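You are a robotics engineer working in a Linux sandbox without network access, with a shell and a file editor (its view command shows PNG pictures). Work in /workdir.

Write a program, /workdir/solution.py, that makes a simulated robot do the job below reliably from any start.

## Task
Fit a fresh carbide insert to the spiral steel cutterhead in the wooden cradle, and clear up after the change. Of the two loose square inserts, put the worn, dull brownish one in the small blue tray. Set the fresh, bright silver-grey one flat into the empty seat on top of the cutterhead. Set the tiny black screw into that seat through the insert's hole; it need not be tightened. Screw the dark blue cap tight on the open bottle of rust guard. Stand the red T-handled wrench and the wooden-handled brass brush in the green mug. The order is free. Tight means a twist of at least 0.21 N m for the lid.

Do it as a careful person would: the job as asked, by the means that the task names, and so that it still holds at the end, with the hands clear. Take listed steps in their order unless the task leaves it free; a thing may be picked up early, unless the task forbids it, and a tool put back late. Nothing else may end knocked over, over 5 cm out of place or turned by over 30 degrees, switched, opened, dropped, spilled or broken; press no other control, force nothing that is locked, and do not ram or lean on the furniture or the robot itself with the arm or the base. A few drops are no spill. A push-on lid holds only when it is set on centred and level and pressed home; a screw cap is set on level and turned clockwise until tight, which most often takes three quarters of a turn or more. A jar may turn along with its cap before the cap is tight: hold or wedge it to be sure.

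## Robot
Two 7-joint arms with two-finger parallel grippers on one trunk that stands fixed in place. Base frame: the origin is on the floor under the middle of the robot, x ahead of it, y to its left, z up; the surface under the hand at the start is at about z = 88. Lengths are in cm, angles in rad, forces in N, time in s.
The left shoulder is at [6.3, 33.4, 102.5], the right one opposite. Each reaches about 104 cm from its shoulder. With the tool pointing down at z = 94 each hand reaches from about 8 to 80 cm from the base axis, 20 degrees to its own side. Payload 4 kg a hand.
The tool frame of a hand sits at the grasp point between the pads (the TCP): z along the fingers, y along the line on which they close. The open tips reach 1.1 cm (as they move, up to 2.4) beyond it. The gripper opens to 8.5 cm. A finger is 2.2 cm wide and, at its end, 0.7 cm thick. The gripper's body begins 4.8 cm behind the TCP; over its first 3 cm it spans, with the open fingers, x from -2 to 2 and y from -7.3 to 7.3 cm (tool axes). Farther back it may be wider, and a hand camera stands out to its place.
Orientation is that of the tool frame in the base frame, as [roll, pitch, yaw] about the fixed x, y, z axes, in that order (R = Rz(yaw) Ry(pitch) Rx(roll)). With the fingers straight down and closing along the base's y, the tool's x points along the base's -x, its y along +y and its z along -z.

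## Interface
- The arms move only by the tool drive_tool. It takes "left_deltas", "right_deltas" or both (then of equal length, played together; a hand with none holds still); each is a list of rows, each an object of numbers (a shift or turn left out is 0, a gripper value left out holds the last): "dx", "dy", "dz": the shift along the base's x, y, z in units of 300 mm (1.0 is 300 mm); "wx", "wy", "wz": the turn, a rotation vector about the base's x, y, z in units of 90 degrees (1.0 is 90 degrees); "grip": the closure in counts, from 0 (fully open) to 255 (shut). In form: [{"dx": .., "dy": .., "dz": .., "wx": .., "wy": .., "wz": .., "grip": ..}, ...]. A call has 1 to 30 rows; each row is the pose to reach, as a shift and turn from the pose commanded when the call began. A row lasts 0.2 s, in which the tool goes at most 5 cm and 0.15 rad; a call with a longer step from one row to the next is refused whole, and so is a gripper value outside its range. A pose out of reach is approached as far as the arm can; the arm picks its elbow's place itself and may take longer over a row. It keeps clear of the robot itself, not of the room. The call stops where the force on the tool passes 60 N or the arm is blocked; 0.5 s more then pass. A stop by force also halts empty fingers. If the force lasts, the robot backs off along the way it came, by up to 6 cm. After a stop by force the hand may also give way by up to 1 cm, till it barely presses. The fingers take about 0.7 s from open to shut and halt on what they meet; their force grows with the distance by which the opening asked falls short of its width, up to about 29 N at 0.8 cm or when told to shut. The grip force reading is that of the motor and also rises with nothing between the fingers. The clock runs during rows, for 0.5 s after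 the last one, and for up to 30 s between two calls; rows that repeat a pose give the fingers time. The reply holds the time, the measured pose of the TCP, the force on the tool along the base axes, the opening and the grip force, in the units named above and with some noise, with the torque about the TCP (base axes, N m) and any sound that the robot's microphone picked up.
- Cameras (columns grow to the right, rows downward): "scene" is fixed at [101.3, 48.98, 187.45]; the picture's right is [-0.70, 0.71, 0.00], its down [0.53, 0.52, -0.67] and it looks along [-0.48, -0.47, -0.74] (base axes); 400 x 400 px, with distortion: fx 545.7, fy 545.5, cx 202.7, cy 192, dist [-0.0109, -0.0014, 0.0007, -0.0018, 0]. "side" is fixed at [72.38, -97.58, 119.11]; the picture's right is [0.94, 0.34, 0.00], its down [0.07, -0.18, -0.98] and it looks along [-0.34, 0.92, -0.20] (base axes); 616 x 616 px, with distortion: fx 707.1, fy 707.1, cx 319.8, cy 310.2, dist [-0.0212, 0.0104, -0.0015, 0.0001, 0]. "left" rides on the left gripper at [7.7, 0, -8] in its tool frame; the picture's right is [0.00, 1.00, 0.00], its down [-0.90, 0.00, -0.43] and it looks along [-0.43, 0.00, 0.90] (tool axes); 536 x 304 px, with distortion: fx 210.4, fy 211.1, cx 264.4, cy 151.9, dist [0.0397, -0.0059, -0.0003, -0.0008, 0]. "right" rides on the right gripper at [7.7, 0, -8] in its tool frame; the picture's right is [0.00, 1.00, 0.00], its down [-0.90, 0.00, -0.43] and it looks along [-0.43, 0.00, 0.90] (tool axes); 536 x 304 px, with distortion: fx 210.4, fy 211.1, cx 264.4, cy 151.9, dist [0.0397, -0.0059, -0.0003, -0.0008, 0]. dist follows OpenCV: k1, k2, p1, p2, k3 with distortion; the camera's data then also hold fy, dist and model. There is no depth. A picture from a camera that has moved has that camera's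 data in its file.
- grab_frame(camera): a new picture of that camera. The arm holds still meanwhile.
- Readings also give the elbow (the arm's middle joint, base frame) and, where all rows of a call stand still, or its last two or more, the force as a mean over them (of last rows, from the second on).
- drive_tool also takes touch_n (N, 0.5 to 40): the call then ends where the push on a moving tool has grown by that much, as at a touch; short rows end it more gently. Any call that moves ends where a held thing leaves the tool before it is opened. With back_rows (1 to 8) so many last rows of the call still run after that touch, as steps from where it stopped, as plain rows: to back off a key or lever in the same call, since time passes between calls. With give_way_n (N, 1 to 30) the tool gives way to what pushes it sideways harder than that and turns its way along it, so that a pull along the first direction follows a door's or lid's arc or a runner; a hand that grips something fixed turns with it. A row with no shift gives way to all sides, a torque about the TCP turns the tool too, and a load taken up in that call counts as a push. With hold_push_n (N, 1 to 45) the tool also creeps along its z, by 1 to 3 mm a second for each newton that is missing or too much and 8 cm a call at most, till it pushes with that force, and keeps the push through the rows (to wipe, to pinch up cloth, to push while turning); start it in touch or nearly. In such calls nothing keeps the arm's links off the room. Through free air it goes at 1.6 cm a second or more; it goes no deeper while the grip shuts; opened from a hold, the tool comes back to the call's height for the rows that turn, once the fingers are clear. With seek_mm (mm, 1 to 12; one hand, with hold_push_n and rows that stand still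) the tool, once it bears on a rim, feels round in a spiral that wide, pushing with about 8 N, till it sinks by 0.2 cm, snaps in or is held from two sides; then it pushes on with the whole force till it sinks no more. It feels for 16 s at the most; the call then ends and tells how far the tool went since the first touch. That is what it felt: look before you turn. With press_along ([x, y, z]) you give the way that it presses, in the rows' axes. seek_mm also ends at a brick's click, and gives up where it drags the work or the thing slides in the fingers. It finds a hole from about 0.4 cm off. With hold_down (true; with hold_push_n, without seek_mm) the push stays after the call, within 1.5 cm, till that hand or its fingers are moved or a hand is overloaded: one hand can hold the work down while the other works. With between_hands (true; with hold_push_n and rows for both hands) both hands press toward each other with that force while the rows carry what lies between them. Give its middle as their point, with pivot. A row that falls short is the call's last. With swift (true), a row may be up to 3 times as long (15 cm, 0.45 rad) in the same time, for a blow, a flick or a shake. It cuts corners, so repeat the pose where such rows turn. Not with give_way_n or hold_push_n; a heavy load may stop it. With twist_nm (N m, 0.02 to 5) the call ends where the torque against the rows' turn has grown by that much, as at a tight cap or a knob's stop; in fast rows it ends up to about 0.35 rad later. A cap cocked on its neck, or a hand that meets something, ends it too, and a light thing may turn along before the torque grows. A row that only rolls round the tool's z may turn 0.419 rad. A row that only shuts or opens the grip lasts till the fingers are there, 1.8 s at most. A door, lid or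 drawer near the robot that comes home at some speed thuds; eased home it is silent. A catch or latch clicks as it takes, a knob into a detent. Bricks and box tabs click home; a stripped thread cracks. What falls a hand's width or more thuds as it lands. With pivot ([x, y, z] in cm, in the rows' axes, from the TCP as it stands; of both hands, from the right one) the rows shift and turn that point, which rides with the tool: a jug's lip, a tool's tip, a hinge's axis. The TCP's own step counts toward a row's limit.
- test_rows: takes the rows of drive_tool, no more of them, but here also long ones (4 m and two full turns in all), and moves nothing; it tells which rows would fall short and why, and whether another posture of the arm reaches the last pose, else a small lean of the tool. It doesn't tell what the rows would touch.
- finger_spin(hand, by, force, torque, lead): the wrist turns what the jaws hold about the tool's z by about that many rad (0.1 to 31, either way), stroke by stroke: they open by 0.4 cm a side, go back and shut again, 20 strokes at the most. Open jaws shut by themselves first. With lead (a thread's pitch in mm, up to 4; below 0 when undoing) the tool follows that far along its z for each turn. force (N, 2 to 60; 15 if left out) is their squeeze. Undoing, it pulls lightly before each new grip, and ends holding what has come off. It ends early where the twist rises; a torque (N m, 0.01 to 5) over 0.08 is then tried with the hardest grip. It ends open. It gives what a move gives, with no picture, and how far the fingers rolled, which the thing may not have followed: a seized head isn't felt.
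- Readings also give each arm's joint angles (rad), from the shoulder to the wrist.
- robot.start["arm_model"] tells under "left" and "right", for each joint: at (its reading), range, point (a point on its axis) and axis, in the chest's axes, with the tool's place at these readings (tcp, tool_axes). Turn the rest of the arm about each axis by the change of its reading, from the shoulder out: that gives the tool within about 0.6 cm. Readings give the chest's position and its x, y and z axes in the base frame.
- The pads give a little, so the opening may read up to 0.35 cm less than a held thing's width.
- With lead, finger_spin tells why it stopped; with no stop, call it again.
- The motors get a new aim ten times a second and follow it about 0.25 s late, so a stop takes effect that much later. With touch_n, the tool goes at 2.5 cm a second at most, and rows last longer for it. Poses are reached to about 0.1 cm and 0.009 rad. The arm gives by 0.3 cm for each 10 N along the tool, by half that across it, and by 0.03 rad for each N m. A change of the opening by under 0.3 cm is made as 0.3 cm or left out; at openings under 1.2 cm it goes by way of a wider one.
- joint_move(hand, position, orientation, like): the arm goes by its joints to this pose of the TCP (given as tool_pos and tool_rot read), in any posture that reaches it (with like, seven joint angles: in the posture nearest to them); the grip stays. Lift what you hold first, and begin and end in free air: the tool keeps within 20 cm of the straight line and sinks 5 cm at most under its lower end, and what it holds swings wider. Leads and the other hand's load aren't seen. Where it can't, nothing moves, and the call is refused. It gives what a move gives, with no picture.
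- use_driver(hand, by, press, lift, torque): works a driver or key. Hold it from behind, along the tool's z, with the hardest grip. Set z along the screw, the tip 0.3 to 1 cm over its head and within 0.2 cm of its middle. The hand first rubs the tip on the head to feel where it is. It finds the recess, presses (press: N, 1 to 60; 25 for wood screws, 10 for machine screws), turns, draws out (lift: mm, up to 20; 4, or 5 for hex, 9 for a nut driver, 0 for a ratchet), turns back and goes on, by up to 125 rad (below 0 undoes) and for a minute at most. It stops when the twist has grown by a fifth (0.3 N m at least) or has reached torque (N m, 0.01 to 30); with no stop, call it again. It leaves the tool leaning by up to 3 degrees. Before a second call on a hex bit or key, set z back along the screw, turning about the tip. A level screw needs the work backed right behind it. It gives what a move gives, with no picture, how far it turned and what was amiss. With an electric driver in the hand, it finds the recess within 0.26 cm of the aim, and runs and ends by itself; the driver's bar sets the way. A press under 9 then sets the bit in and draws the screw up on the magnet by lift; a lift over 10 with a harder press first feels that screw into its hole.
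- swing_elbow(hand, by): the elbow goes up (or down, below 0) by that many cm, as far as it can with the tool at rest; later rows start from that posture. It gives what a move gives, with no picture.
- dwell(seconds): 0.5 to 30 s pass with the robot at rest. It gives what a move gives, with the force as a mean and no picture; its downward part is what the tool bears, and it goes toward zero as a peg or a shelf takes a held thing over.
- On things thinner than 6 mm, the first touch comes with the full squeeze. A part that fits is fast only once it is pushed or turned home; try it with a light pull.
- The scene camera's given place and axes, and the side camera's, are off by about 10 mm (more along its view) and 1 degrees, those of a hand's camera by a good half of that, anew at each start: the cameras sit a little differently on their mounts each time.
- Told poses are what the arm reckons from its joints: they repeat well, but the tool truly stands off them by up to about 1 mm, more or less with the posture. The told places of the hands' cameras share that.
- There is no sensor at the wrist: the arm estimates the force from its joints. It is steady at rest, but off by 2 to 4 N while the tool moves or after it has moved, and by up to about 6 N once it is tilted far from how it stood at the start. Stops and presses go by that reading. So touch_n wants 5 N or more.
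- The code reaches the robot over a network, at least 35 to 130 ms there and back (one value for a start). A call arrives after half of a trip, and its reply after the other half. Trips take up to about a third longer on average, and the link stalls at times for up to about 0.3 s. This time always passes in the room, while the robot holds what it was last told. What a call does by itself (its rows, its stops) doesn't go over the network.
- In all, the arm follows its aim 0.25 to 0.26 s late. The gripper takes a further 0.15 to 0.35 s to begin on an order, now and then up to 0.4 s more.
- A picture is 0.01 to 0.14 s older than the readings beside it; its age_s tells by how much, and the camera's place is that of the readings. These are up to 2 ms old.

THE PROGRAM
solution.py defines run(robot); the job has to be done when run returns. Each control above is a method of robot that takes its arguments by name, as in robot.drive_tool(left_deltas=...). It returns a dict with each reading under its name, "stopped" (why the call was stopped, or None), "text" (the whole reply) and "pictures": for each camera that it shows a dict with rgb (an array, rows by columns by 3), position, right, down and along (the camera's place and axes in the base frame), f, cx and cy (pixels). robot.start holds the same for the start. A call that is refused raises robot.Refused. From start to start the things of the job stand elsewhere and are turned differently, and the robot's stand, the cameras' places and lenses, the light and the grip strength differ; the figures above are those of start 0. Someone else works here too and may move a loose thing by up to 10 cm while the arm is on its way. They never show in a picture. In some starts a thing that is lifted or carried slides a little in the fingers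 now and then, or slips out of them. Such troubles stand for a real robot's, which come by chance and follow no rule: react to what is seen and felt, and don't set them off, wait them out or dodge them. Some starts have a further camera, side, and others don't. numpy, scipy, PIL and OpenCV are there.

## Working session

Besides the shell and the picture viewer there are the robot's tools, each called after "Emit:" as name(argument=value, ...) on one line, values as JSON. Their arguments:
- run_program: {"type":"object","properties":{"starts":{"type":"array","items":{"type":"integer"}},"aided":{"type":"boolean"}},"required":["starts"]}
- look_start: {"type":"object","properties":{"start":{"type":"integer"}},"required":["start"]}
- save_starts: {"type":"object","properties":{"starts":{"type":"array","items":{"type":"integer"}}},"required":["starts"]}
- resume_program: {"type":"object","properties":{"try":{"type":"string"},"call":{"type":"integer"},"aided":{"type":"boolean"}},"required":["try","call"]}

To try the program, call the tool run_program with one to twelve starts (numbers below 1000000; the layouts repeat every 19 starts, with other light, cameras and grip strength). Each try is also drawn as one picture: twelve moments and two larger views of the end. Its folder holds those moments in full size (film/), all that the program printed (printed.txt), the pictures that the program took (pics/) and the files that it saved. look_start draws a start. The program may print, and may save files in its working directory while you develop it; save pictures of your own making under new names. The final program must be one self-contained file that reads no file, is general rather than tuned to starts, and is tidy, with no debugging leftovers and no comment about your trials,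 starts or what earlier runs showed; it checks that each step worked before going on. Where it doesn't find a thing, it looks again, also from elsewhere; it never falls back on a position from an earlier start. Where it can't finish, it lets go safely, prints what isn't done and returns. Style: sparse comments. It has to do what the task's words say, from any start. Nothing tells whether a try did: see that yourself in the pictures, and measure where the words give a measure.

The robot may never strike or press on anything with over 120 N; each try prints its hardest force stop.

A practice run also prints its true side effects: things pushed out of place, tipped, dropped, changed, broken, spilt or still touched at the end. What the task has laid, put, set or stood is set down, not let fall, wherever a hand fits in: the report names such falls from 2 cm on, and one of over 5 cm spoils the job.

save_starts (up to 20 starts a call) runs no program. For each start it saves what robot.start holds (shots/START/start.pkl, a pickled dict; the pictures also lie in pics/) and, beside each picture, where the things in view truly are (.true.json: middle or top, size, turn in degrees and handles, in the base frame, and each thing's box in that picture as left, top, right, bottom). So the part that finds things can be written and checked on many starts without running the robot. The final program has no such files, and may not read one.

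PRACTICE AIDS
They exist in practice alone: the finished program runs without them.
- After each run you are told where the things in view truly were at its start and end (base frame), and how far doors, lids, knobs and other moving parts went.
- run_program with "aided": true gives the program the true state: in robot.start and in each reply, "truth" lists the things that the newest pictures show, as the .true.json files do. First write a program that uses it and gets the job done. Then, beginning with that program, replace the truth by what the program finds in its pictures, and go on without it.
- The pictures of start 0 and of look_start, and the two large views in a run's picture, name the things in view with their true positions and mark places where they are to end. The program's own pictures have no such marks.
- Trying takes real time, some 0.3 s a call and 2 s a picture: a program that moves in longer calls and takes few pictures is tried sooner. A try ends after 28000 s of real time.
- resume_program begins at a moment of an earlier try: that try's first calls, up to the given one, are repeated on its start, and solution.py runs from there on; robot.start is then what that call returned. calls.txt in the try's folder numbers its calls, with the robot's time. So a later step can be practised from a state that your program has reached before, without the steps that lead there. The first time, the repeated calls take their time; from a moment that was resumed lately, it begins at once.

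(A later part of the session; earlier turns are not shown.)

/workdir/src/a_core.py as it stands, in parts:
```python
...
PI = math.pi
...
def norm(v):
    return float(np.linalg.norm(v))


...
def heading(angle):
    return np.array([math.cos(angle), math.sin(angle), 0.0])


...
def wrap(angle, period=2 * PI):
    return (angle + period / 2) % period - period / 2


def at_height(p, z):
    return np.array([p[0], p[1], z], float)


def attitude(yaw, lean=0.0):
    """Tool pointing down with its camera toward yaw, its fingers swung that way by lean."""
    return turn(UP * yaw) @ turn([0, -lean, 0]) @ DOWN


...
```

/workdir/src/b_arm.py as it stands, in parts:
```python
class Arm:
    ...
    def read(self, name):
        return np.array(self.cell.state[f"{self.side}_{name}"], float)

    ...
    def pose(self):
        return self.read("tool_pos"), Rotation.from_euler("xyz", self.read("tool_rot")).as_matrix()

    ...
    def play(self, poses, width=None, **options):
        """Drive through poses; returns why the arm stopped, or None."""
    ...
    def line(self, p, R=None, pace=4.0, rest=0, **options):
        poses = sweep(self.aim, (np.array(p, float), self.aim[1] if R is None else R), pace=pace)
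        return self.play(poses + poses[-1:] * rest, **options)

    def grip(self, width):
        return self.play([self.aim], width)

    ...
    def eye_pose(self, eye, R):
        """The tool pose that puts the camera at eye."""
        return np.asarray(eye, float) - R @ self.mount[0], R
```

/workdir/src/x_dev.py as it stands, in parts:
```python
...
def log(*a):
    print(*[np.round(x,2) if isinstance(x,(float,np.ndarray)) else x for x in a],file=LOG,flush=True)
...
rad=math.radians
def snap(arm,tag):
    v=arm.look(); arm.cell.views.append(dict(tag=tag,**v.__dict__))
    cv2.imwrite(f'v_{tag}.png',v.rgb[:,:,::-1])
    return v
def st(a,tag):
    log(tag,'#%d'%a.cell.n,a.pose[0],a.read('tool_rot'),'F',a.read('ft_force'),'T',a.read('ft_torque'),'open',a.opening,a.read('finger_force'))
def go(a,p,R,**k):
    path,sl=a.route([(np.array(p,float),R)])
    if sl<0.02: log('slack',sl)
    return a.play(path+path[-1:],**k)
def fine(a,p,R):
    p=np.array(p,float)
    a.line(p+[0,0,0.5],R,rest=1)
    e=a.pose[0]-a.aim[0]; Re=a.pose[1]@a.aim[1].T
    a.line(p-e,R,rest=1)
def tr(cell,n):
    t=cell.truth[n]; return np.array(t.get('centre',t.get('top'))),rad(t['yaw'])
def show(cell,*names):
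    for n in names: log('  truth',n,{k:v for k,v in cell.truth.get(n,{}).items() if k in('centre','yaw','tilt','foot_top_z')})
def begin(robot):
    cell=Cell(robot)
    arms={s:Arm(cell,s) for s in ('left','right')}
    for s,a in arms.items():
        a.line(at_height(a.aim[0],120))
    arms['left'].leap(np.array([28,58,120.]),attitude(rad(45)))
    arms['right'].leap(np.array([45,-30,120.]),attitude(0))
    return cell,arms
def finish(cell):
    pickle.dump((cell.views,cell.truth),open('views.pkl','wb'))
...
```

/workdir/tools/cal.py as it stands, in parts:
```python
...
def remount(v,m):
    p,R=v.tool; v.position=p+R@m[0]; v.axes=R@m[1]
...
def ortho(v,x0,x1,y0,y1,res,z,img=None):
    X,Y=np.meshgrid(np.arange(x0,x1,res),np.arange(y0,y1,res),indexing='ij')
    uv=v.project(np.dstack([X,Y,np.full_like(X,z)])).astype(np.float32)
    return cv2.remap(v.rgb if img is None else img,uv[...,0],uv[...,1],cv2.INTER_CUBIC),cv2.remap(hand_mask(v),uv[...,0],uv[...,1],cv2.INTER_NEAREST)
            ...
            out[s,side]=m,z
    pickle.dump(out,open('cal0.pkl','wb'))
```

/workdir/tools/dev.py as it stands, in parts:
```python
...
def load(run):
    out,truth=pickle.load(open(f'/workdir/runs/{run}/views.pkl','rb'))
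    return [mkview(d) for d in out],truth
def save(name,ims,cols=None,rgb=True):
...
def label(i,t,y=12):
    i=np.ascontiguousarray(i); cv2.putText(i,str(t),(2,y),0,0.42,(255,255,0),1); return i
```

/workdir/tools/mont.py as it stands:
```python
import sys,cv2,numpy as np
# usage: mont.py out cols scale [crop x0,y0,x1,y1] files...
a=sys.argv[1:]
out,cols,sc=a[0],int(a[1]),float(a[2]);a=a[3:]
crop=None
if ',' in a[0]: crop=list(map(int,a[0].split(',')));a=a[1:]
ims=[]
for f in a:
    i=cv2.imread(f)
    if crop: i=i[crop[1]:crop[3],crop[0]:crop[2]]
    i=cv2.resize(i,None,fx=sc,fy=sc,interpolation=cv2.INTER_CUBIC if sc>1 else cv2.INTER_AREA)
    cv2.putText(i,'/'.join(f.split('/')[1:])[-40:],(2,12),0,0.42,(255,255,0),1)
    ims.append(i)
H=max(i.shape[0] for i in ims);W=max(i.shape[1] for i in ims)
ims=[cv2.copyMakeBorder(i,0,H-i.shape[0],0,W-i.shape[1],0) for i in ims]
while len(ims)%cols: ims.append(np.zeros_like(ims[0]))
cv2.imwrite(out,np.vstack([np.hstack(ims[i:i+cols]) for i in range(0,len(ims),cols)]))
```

```bash
cd /workdir && grep -v "force on the tool changed" runs/015_start0/log.txt | cut -c1-200 | sed -e ':a;N;$!ba;s/\n  truth insert screw//g'
```

```text
screw above #9 [ 46.07 -19.12  90.9 ] [-3.14 -0.    1.05] F [ 1.  -0.5 -1.6] T [0.09 0.2  0.27] open 1.72 0.0
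grip #10 [ 46.08 -19.12  90.93] [-3.14 -0.    1.05] F [ 1.  -0.5 -1.4] T [0.09 0.21 0.27] open 0.97 18.6 {'centre': [46.1, -19.1, 88.4], 'yaw': 156.0, 'tilt': 2, 'foot_top_z': [88.0, 88.8]}
bench across 1.54 along -26.95 z 90.90 0.97 17.5 [ 0.5 -1.4  0.5] {'centre': [46.1, -19.1, 89.0], 'yaw': 156.0, 'tilt': 2, 'foot_top_z': [88.6, 89.4]}
   # 20 drive_tool 38.4 ['stopped in row 1 (right hand): the held thing left the tool; the commanded pose is now the measured one']
seat across -0.02 along 0.02 z 98.46 0.63 0.1 [ 0.6 -0.3 -0.3] {'centre': [52.4, 7.2, 95.6], 'yaw': 153.0, 'tilt': 63, 'foot_top_z': [95.0, 96.2]}
seat across 0.56 along 0.07 z 97.98 0.63 0.1 [ 0.  -0.6 -1.3] {'centre': [52.4, 7.2, 95.6], 'yaw': 152.0, 'tilt': 63, 'foot_top_z': [95.0, 96.2]}
seat across 0.09 along 0.01 z 98.47 0.63 0.0 [ 2.  -1.4 -0.8] {'centre': [52.4, 7.2, 95.6], 'yaw': 153.0, 'tilt': 63, 'foot_top_z': [95.0, 96.2]}
seat across 0.37 along 0.00 z 98.03 0.63 0.1 [ 2.3 -0.9  0.4] {'centre': [52.2, 7.3, 95.6], 'yaw': 132.0, 'tilt': 79, 'foot_top_z': [95.1, 96.2]}
seat across -0.09 along 0.05 z 98.42 0.63 0.0 [ 0.2 -0.2 -1.6] {'centre': [45.3, 4.2, 88.3], 'yaw': -63.0, 'tilt': 71, 'foot_top_z': [87.6, 89.1]}
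seat across -0.18 along -0.00 z 97.77 0.63 0.1 [-0.3 -1.7  1.8] {'centre': [45.3, 4.2, 88.3], 'yaw': -63.0, 'tilt': 71, 'foot_top_z': [87.6, 89.1]}
seat across -0.47 along -0.01 z 97.70 0.63 0.1 [ 2.2  0.2 -1.8] {'centre': [45.3, 4.2, 88.3], 'yaw': -63.0, 'tilt': 71, 'foot_top_z': [87.6, 89.1]}
seat across 0.10 along 0.17 z 97.78 0.63 0.0 [ 0.4 -0.7  0.2] {'centre': [45.3, 4.2, 88.3], 'yaw': -63.0, 'tilt': 71, 'foot_top_z': [87.6, 89.1]}
seat across -0.07 along 0.19 z 97.75 0.63 0.1 [ 1.4 -1.7  0.4] {'centre': [45.3, 4.2, 88.3], 'yaw': -63.0, 'tilt': 71, 'foot_top_z': [87.6, 89.1]}
seat across 0.07 along -0.17 z 97.78 0.63 0.1 [-1.5 -0.6 -0.9] {'centre': [45.3, 4.2, 88.3], 'yaw': -63.0, 'tilt': 71, 'foot_top_z': [87.6, 89.1]}
seat across -0.03 along -0.23 z 97.76 0.63 1.0 [2.6 0.1 0.8] {'centre': [45.3, 4.2, 88.3], 'yaw': -63.0, 'tilt': 71, 'foot_top_z': [87.6, 89.1]}
seat across -0.05 along -0.05 z 97.76 0.63 0.3 [ 0.4 -0.2 -0.6] {'centre': [45.3, 4.2, 88.3], 'yaw': -63.0, 'tilt': 71, 'foot_top_z': [87.6, 89.1]}
seat across -0.53 along 0.02 z 97.69 0.63 0.1 [-0.8 -0.3  4. ] {'centre': [45.3, 4.2, 88.3], 'yaw': -63.0, 'tilt': 71, 'foot_top_z': [87.6, 89.1]}
seat across -0.69 along -0.01 z 97.66 0.63 0.1 [ 1.3 -1.1 -0.7] {'centre': [45.3, 4.2, 88.3], 'yaw': -63.0, 'tilt': 71, 'foot_top_z': [87.6, 89.1]}
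seat across -0.68 along -0.02 z 97.65 0.63 0.0 [ 1.  -0.3 -1. ] {'centre': [45.3, 4.2, 88.3], 'yaw': -63.0, 'tilt': 71, 'foot_top_z': [87.6, 89.1]}
seat across -0.93 along -0.01 z 97.59 0.63 0.0 [ 0.5 -1.8  1.6] {'centre': [45.3, 4.2, 88.3], 'yaw': -63.0, 'tilt': 71, 'foot_top_z': [87.6, 89.1]} {'centre': [45.3, 4.2, 88.3], 'yaw': -63.0, 'tilt': 71, 'foot_top_z': [87.6, 89.1]}
  truth top insert seat_top {'yaw': -108.0}
neigh across 0.60 along 2.15 z 97.86 0.63 0.0 [ 1.  -0.1  0.1] {'centre': [45.3, 4.2, 88.3], 'yaw': -63.0, 'tilt': 71, 'foot_top_z': [87.6, 89.1]}
neigh across -0.58 along 2.15 z 97.84 0.63 0.2 [ 0.6 -0.4  0.3] {'centre': [45.3, 4.2, 88.3], 'yaw': -63.0, 'tilt': 71, 'foot_top_z': [87.6, 89.1]}
neigh across 0.56 along -2.04 z 97.82 0.63 0.7 [-1.  -1.1  0. ] {'centre': [45.3, 4.2, 88.3], 'yaw': -63.0, 'tilt': 71, 'foot_top_z': [87.6, 89.1]}
neigh across -0.57 along -2.11 z 97.85 0.63 0.1 [ 0.5  0.8 -0.1] {'centre': [45.3, 4.2, 88.3], 'yaw': -63.0, 'tilt': 71, 'foot_top_z': [87.6, 89.1]} {'centre': [45.3, 4.2, 88.3], 'yaw': -63.0, 'tilt': 71, 'foot_top_z': [87.6, 89.1]}
  truth top insert seat_top {'yaw': -108.0}
```

```bash
cd /workdir && cat >> src/x_dev.py <<'EOF'
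def light(a,width,lo=3,hi=12,**k):
    w=width-0.08
    for t in range(6):
        a.play([a.aim]*4,width+0.38,**k)
        a.play([a.aim]*4,w,**k); f=float(a.read('finger_force'))
        log('   squeeze',w,a.opening,f)
        if lo<f<hi: break
        w+=0.025 if f>=hi else -0.025
def pinch(a,p,y,off=0):
    R=attitude(y)
    a.grip(2.3)
    go(a,at_height(p,96),R)
    fine(a,at_height(p,90.8)+heading(y)*off,R)
    a.line(at_height(a.aim[0],90.0),pace=0.1,touch_n=6)
    light(a,1.5,hold_push_n=5)
    st(a,'grip')
    a.line(at_height(a.aim[0],93),pace=0.5); st(a,'lift')
EOF
cat > src/y_phys7.py <<'EOF'
def run(robot):
    cell,arms=begin(robot); a=arms['right']
    n='carbide insert'
    p,y=tr(cell,n); y=wrap(y,PI/2)
    pinch(a,p,y,0); snap(a,'i3'); show(cell,n)
    s,sy=tr(cell,'top insert seat_top'); s[0]+=0.04
    a.line(at_height(a.aim[0],104))
    Y=rad(72); out=heading(rad(-18))
    go(a,at_height(s,104),attitude(Y))
    fine(a,at_height(s,98.4)+out*0.1,attitude(Y)); st(a,'over'); snap(a,'s0'); show(cell,n)
    a.line(at_height(a.aim[0],97.2),pace=0.1,touch_n=5); st(a,'touch'); snap(a,'s1'); show(cell,n)
    a.grip(1.9); st(a,'open'); snap(a,'s4'); show(cell,n)
    a.line(at_height(a.aim[0],101),pace=1); snap(a,'s5'); show(cell,n)
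    go(a,*a.eye_pose(at_height(s,106),attitude(0,rad(10)))); snap(a,'s6')
    go(a,at_height(s,106),attitude(0))
    p,y=tr(cell,'insert screw')
    go(a,at_height(p,106),attitude(0))
    a.grip(1.8)
    go(a,at_height(p,96),attitude(rad(60))); snap(a,'w0')
    fine(a,at_height(p,90.7),attitude(rad(60))); st(a,'screw above'); snap(a,'w1')
    light(a,1.0); st(a,'grip'); snap(a,'w2'); show(cell,'insert screw')
    a.line(at_height(a.aim[0],93),pace=1); st(a,'lift'); snap(a,'w3'); show(cell,'insert screw')
    a.line(at_height(a.aim[0],104))
    go(a,at_height(s,104),attitude(Y))
    fine(a,at_height(s,98.6)+out*0.05,attitude(Y)); st(a,'over'); snap(a,'w4'); show(cell,'insert screw','carbide insert')
    a.line(at_height(a.aim[0],97.2),pace=0.1,touch_n=5); st(a,'touch'); snap(a,'w5'); show(cell,'insert screw','carbide insert')
    a.grip(1.5); st(a,'open'); snap(a,'w6'); show(cell,'insert screw','carbide insert')
    a.line(at_height(a.aim[0],101),pace=1); snap(a,'w7'); show(cell,'insert screw','carbide insert')
    go(a,*a.eye_pose(at_height(s,106),attitude(0,rad(10)))); snap(a,'w8')
    go(a,*a.eye_pose(at_height(s,102)+[8,0,0],attitude(0,rad(-25)))); snap(a,'w9')
    finish(cell)
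EOF
cat src/a_core.py src/b_arm.py src/x_dev.py src/y_phys7.py > solution.py
```

```text
(no output)
```

Emit:
run_program(starts=[0], aided=true)

```text
start 0: the program ran to its end; ended at 102 s after 64 calls; force stops 0; side effects: none; picture: runs/016_start0/film.png
truly, at the start (base frame, cm): worn carbide insert middle [44.7, -28.6, 88.1], turned 27.0 degrees; insert tray middle [50.5, -13.4, 88.8], turned -170.0 degrees; carbide insert middle [44.2, -38.1, 88.1], turned 96.0 degrees; top insert seat top [52.9, 7.0, 95.2], turned -108.0 degrees; insert screw middle [46.1, -19.1, 88.4], turned 156.0 degrees; rust guard bottle middle [35.7, -49.0, 96.1], turned 50.0 degrees; star wrench middle [65.6, -16.4, 88.9], turned -129.0 degrees; mug top [33.8, 3.9, 88.7], turned 60.0 degrees; brass brush middle [61.1, 6.9, 88.9], turned -87.0 degrees; helical cutterhead middle [52.9, 8.0, 92.3], turned -90.0 degrees; mug middle [34.7, 5.5, 92.7], turned 60.0 degrees; lid middle [30.0, -25.0, 88.8], turned -90.0 degrees; cutterhead cradle middle [52.9, 7.0, 90.3], turned -90.0 degrees; polishing block middle [53.4, -26.0, 89.6], turned -5.0 degrees; walnut panel middle [55.9, -39.0, 88.9], turned -90.0 degrees; bench dog middle [68.4, 11.9, 89.1], turned -10.0 degrees
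truly, at the end (base frame, cm): worn carbide insert middle [44.7, -28.6, 88.1], turned 27.0 degrees; insert tray middle [50.5, -13.4, 88.8], turned -170.0 degrees; carbide insert middle [52.9, 7.0, 95.4], turned 162.0 degrees; top insert seat top [52.9, 7.0, 95.2], turned -108.0 degrees; insert screw middle [52.9, 7.0, 95.6], turned 162.0 degrees; rust guard bottle middle [35.7, -49.0, 96.1], turned 50.0 degrees; star wrench middle [65.6, -16.4, 88.9], turned -129.0 degrees; mug top [33.8, 3.9, 88.7], turned 60.0 degrees; brass brush middle [61.1, 6.9, 88.9], turned -87.0 degrees; helical cutterhead middle [52.9, 8.0, 92.3], turned -90.0 degrees; cutterhead cradle middle [52.9, 7.0, 90.3], turned -90.0 degrees; mug middle [34.7, 5.5, 92.7], turned 60.0 degrees; bench dog middle [68.4, 11.9, 89.1], turned -10.0 degrees; bench dog middle [69.2, -4.1, 89.1], turned 5.0 degrees; waterstone middle [52.4, 36.0, 89.8], turned -90.0 degrees; polishing block middle [53.4, -26.0, 89.6], turned -5.0 degrees
truly, parts that move: walnut peg slides from 0 (shut) to 20 (open) mm: 0 at the start, 0 to 0 on the way, 0 at the end
```

```bash
cd /workdir && grep -v "force on the tool changed" runs/016_start0/log.txt | sed 's/T \[[^]]*\]//' | cut -c1-200; cd runs/016_start0; python3 ../../tools/mont.py ../../view/a.png 6 2.6 205,120,325,240 ./v_s*.png ./v_w[3-9].png 
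```

```text
   squeeze 1.42 1.47 3.6
grip #11 [ 44.25 -38.2   90.37] [-3.14 -0.01  0.1 ] F [ 1.5 -1.6  4.6]  open 1.47 3.6
lift #12 [ 44.22 -38.13  92.84] [-3.14 -0.01  0.1 ] F [ 0.6 -0.6 -1.9]  open 1.47 4.0
  truth carbide insert {'centre': [44.2, -38.1, 90.6], 'yaw': 96.0, 'tilt': 0, 'foot_top_z': [90.5, 90.7]}
over #17 [53.08  6.99 98.43] [-3.14 -0.    1.25] F [ 1.2 -1.1 -0.9]  open 1.47 3.5
  truth carbide insert {'centre': [53.1, 6.9, 96.2], 'yaw': 162.0, 'tilt': 0, 'foot_top_z': [96.1, 96.3]}
touch #19 [53.03  6.93 97.75] [-3.14 -0.    1.25] F [ 0.7  0.9 -1.8]  open 1.47 4.3
  truth carbide insert {'centre': [53.0, 6.9, 95.5], 'yaw': 162.0, 'tilt': 0, 'foot_top_z': [95.4, 95.7]}
open #21 [53.03  6.93 97.75] [-3.14 -0.    1.25] F [ 0.8  0.9 -2.3]  open 1.89 0.1
  truth carbide insert {'centre': [52.9, 6.8, 95.4], 'yaw': 162.0, 'tilt': 0, 'foot_top_z': [95.2, 95.5]}
  truth carbide insert {'centre': [52.9, 6.8, 95.4], 'yaw': 162.0, 'tilt': 0, 'foot_top_z': [95.2, 95.5]}
screw above #33 [ 46.07 -19.09  90.64] [ 3.14 -0.    1.05] F [ 0.8  1.  -1.9]  open 1.89 0.0
   squeeze 0.92 0.97 0.0
   squeeze 0.9 0.97 0.0
   squeeze 0.87 0.97 1.5
   squeeze 0.84 0.97 1.4
   squeeze 0.82 0.97 19.6
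   squeeze 0.84 0.97 0.2
grip #46 [ 46.07 -19.09  90.65] [ 3.14 -0.    1.05] F [ 1.   1.1 -1.9]  open 0.97 0.2
  truth insert screw {'centre': [46.1, -19.1, 88.4], 'yaw': 156.0, 'tilt': 0, 'foot_top_z': [88.0, 88.8]}
lift #48 [ 46.06 -19.08  93.04] [ 3.14 -0.    1.05] F [-0.6 -1.6 -3.2]  open 0.97 0.4
  truth insert screw {'centre': [46.1, -19.1, 90.8], 'yaw': 156.0, 'tilt': 0, 'foot_top_z': [90.4, 91.1]}
over #53 [53.03  7.03 98.63] [-3.14 -0.    1.25] F [ 1.5 -0.6  0.3]  open 0.97 0.3
  truth insert screw {'centre': [53.0, 7.0, 96.4], 'yaw': 168.0, 'tilt': 0, 'foot_top_z': [96.0, 96.8]}
  truth carbide insert {'centre': [52.9, 6.8, 95.4], 'yaw': 162.0, 'tilt': 0, 'foot_top_z': [95.2, 95.5]}
touch #55 [53.03  6.99 97.86] [ 3.14 -0.    1.25] F [-0.2 -0.7 -0.3]  open 1.24 0.2
  truth insert screw {'centre': [52.9, 7.0, 95.6], 'yaw': 162.0, 'tilt': 0, 'foot_top_z': [95.2, 96.0]}
  truth carbide insert {'centre': [52.9, 7.0, 95.4], 'yaw': 162.0, 'tilt': 0, 'foot_top_z': [95.2, 95.5]}
open #57 [53.    7.01 97.84] [3.14 0.   1.25] F [ 0.8 -0.4 -0.2]  open 1.51 0.0
  truth insert screw {'centre': [52.9, 7.0, 95.6], 'yaw': 162.0, 'tilt': 0, 'foot_top_z': [95.2, 96.0]}
  truth carbide insert {'centre': [52.9, 7.0, 95.4], 'yaw': 162.0, 'tilt': 0, 'foot_top_z': [95.2, 95.5]}
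  truth insert screw {'centre': [52.9, 7.0, 95.6], 'yaw': 162.0, 'tilt': 0, 'foot_top_z': [95.2, 96.0]}
  truth carbide insert {'centre': [52.9, 7.0, 95.4], 'yaw': 162.0, 'tilt': 0, 'foot_top_z': [95.2, 95.5]}
slack -0.21
   # 63 drive_tool 101.5 ['right hand out of reach, approached as far as the arm can: row 26 (row 26: joint 6, 7 at its end (1 is at the shoulder); short by 0.1 cm and 0.105 rad)']
```

View /workdir/view/a.png

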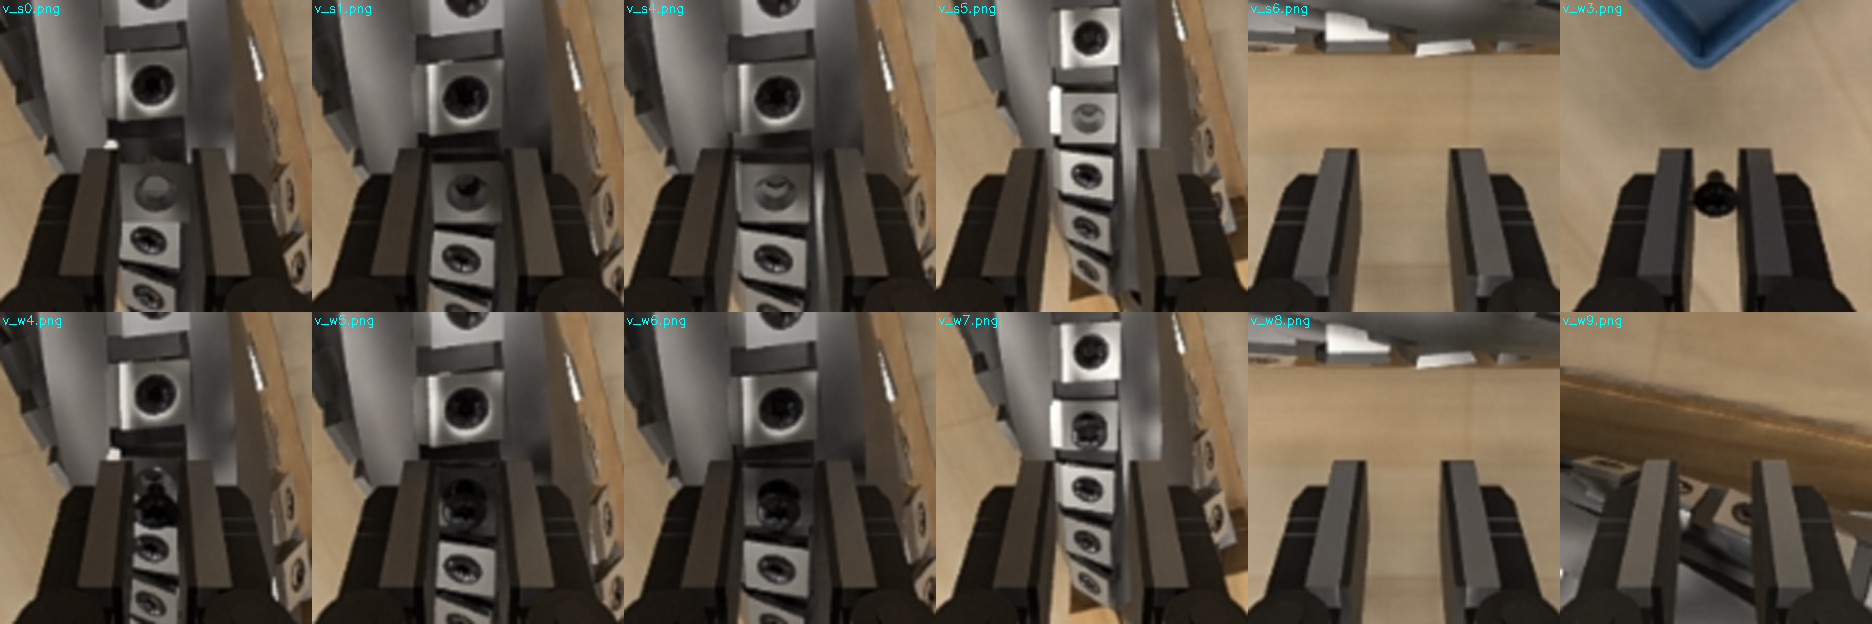

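```bash
cd /workdir && cat > src/y_phys6.py <<'EOF'
def run(robot):
    cell,arms=begin(robot); a=arms['right']
    s,sy=tr(cell,'top insert seat_top'); s[0]+=0.04
    p,y=tr(cell,'insert screw')
    go(a,at_height(p,106),attitude(0))
    a.grip(1.8)
    Y=rad(60)
    go(a,at_height(p,96),attitude(Y))
    fine(a,at_height(p,90.7)+0.4*heading(Y),attitude(Y)); st(a,'screw above')
    off=(a.pose[0]-p)@a.pose[1]; log(off)
    a.grip(1.35); a.grip(0.7); st(a,'grip'); snap(a,'w2'); show(cell,'insert screw')
    def probe(q,z0,z1,R,tag):
        a.line(at_height(q,z0+0.3),R,rest=1)
        e=a.pose[0]-a.aim[0]
        a.line(at_height(q-e,z0),R)
        a.line(at_height(a.aim[0],z1),pace=0.06,touch_n=5)
        P=a.pose[0]; d=P-s
        log(tag,'across %.2f along %.2f z %.2f'%(d@heading(rad(-18))-off[0],d@heading(rad(72)),P[2]),a.opening,a.read('finger_force'),a.read('ft_force'))
        a.line(at_height(a.aim[0],z0+0.2))
    a.line(at_height(a.aim[0],104))
    R=attitude(rad(-18))
    go(a,at_height(s,104),R)
    G=[(0,0.45)]+sorted([(u,v) for u in np.arange(-2,3)*0.07 for v in np.arange(-2,3)*0.07],key=lambda g:norm(g))
    for i,(u,v) in enumerate(G):
        if i==0: u,v=0.45,0
        probe(s+(u+off[0])*heading(rad(-18))+v*heading(rad(72)),98.25,97.4,R,'seat')
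        if i%5==0: snap(a,f'p{i:02d}'); show(cell,'insert screw')
    fine(a,at_height(s+off[0]*heading(rad(-18)),98.1),R)
    a.play([a.aim]*3,hold_push_n=6,seek_mm=3); st(a,'seek')
    snap(a,'w3'); show(cell,'insert screw','top insert seat_top')
    finish(cell)
EOF
cat src/a_core.py src/b_arm.py src/x_dev.py src/y_phys6.py > solution.py
```

```text
(no output)
```

Emit:
run_program(starts=[0], aided=true)

```text
start 0: the program ran to its end; ended at 180 s after 128 calls; force stops 0; side effects: insert screw is still touched; picture: runs/017_start0/film.png
truly, at the start (base frame, cm): worn carbide insert middle [44.7, -28.6, 88.1], turned 27.0 degrees; insert tray middle [50.5, -13.4, 88.8], turned -170.0 degrees; carbide insert middle [44.2, -38.1, 88.1], turned 96.0 degrees; top insert seat top [52.9, 7.0, 95.2], turned -108.0 degrees; insert screw middle [46.1, -19.1, 88.4], turned 156.0 degrees; rust guard bottle middle [35.7, -49.0, 96.1], turned 50.0 degrees; star wrench middle [65.6, -16.4, 88.9], turned -129.0 degrees; mug top [33.8, 3.9, 88.7], turned 60.0 degrees; brass brush middle [61.1, 6.9, 88.9], turned -87.0 degrees; helical cutterhead middle [52.9, 8.0, 92.3], turned -90.0 degrees; mug middle [34.7, 5.5, 92.7], turned 60.0 degrees; lid middle [30.0, -25.0, 88.8], turned -90.0 degrees; cutterhead cradle middle [52.9, 7.0, 90.3], turned -90.0 degrees; polishing block middle [53.4, -26.0, 89.6], turned -5.0 degrees; walnut panel middle [55.9, -39.0, 88.9], turned -90.0 degrees; bench dog middle [68.4, 11.9, 89.1], turned -10.0 degrees
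truly, at the end (base frame, cm): worn carbide insert middle [44.7, -28.6, 88.1], turned 27.0 degrees; insert tray middle [50.5, -13.4, 88.8], turned -170.0 degrees; carbide insert middle [44.2, -38.1, 88.1], turned 96.0 degrees; top insert seat top [52.9, 7.0, 95.2], turned -108.0 degrees; insert screw middle [52.9, 7.0, 95.6], turned 80.0 degrees; rust guard bottle middle [35.7, -49.0, 96.1], turned 50.0 degrees; star wrench middle [65.6, -16.4, 88.9], turned -129.0 degrees; mug top [33.8, 3.9, 88.7], turned 60.0 degrees; brass brush middle [61.1, 6.9, 88.9], turned -87.0 degrees; helical cutterhead middle [53.0, 8.0, 92.3], turned -90.0 degrees; cutterhead cradle middle [53.0, 7.0, 90.3], turned -90.0 degrees; bench dog middle [68.4, 11.9, 89.1], turned -10.0 degrees; mug middle [34.7, 5.5, 92.7], turned 60.0 degrees; bench dog middle [69.2, -4.1, 89.1], turned 5.0 degrees; waterstone middle [52.4, 36.0, 89.8], turned -90.0 degrees; polishing block middle [53.4, -26.0, 89.6], turned -5.0 degrees
truly, parts that move: walnut peg slides from 0 (shut) to 20 (open) mm: 0 at the start, 0 to 0 on the way, 0 at the end
```

```bash
cd /workdir && grep -v "force on the tool changed" runs/017_start0/log.txt | cut -c1-300 | sed -e ':a;N;$!ba;s/\n  truth insert screw//g'
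```

```text
screw above #9 [ 46.31 -18.77  90.67] [-3.14 -0.    1.05] F [ 1.3 -1.  -0.6] T [0.06 0.17 0.14] open 1.81 0.0
[ 0.4   0.01 -2.27]
grip #11 [ 46.31 -18.78  90.67] [-3.14 -0.    1.05] F [ 1.4 -1.1 -0.5] T [0.08 0.18 0.14] open 0.92 18.1 {'centre': [46.1, -19.1, 88.4], 'yaw': 156.0, 'tilt': 0, 'foot_top_z': [88.0, 88.8]}
seat across 0.45 along 0.03 z 97.82 0.92 18.5 [ 0.1 -1.1 -0.2] {'centre': [53.3, 6.9, 96.2], 'yaw': 78.0, 'tilt': 0, 'foot_top_z': [95.8, 96.6]}
seat across 0.04 along -0.04 z 97.86 0.97 18.1 [ 0.3 -0.8  0.5]
   # 24 drive_tool 46.6 ['stopped in row 2 (right hand): the held thing left the tool; the commanded pose is now the measured one']
seat across -0.06 along -0.02 z 98.26 0.71 1.1 [-0.4  0.1  0.1]
seat across -0.09 along -0.03 z 98.27 0.71 0.7 [-0.2 -1.6  1.3]
seat across -0.01 along -0.03 z 98.32 0.67 0.4 [ 0.5 -0.6  0.3]
seat across 0.12 along 0.02 z 98.33 0.63 0.0 [ 1.1 -1.2 -0.1] {'centre': [52.9, 7.0, 95.6], 'yaw': 71.0, 'tilt': 0, 'foot_top_z': [95.2, 96.0]}
seat across -0.08 along -0.11 z 98.32 0.67 0.1 [ 1.2 -0.6 -1. ]
seat across -0.04 along 0.14 z 98.31 0.67 0.0 [0.1 0.5 0.5]
seat across 0.04 along -0.11 z 98.32 0.63 0.1 [ 0.5 -0.1  0. ]
seat across 0.12 along 0.09 z 98.33 0.67 0.1 [ 0.6  1.2 -0.3]
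seat across -0.15 along -0.01 z 98.29 0.67 0.5 [ 2.1 -0.2  0.5] {'centre': [53.0, 7.0, 95.6], 'yaw': 71.0, 'tilt': 0, 'foot_top_z': [95.2, 96.0]}
seat across 0.07 along -0.09 z 98.30 0.63 0.0 [ 0.2 -0.1  1.4]
seat across 0.04 along 0.18 z 98.32 0.67 0.0 [-1.1 -2.3 -0.9]
seat across 0.09 along -0.01 z 98.31 0.71 0.5 [0.9 0.6 0.5]
seat across -0.16 along -0.06 z 98.32 0.67 0.1 [ 1.1 -0.8  0.6]
seat across -0.14 along 0.07 z 98.32 0.67 0.0 [0.4 0.8 1.5] {'centre': [53.0, 7.0, 95.6], 'yaw': 71.0, 'tilt': 0, 'foot_top_z': [95.2, 96.0]}
seat across -0.03 along -0.13 z 98.34 0.67 0.1 [0.5 1.1 0.4]
seat across -0.07 along 0.18 z 98.32 0.67 0.1 [0.3 0.  1.4]
seat across 0.14 along -0.10 z 98.32 0.63 0.0 [-0.4 -1.6  1.6]
seat across 0.06 along 0.18 z 98.33 0.67 0.0 [-1.1 -1.2 -0.8]
seat across 0.17 along -0.05 z 98.29 0.67 0.2 [ 1.2  0.3 -0.1] {'centre': [53.0, 7.0, 95.6], 'yaw': 71.0, 'tilt': 0, 'foot_top_z': [95.2, 96.0]}
seat across 0.19 along 0.04 z 98.29 0.67 0.1 [ 0.9 -0.6 -0.5]
seat across -0.14 along -0.10 z 98.33 0.63 0.0 [-0.9 -1.2  0.1]
seat across -0.16 along 0.10 z 98.33 0.67 0.0 [ 0.7 -0.5 -0.1]
seat across 0.13 along -0.11 z 98.33 0.63 0.1 [ 0.7 -0.4 -0.2]
seat across 0.11 along 0.10 z 98.31 0.67 0.0 [ 2.  -0.5 -0.1] {'centre': [53.0, 7.0, 95.6], 'yaw': 71.0, 'tilt': 0, 'foot_top_z': [95.2, 96.0]}
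   # 127 drive_tool 180.2 ['the right tool went since the first touch: [-0.17, -0.09, 0.0]']
seek #127 [53.15  6.76 98.28] [-3.13 -0.   -0.33] F [3.6 2.8 4.4] T [0.08 0.13 0.22] open 0.71 1.6 {'centre': [52.9, 7.0, 95.6], 'yaw': 80.0, 'tilt': 1, 'foot_top_z': [95.2, 96.0]}
  truth top insert seat_top {'yaw': -108.0}
```

```bash
cd /workdir/tools && cat > t2.py <<'EOF'
from cal import *
cal=pickle.load(open('cal0.pkl','rb'))
vs,tr=load('005_start0')
for v in vs: remount(v,cal[0,v.side][0])
ims=[]
for side,tag,z in (('right','survey3',89),('left','survey3',89),('right','survey4',92.3),('left','survey4',92.3)):
    v=[v for v in vs if v.side==side and v.tag==tag][0]
    print(v.position)
    o,m=ortho(v,44,76,-24,26,0.06,z)
    o=np.ascontiguousarray(o)
    for x in range(45,76,5):
        cv2.line(o,(0,int((x-44)/0.06)),(12,int((x-44)/0.06)),(255,0,0)); label(o,x,int((x-44)/0.06))
    for y in range(-20,26,5):
        c=int((y+24)/0.06); cv2.line(o,(c,0),(c,12),(255,0,0)); cv2.putText(o,str(y),(c,24),0,0.42,(255,255,0))
    ims.append(o)
save('a',ims,2)
EOF
python3 t2.py
```

```text
[ 67.835  -8.259 120.167]
[ 67.288   8.339 121.646]
[ 45.815 -10.56  120.288]
[ 45.611  10.64  121.841]
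```

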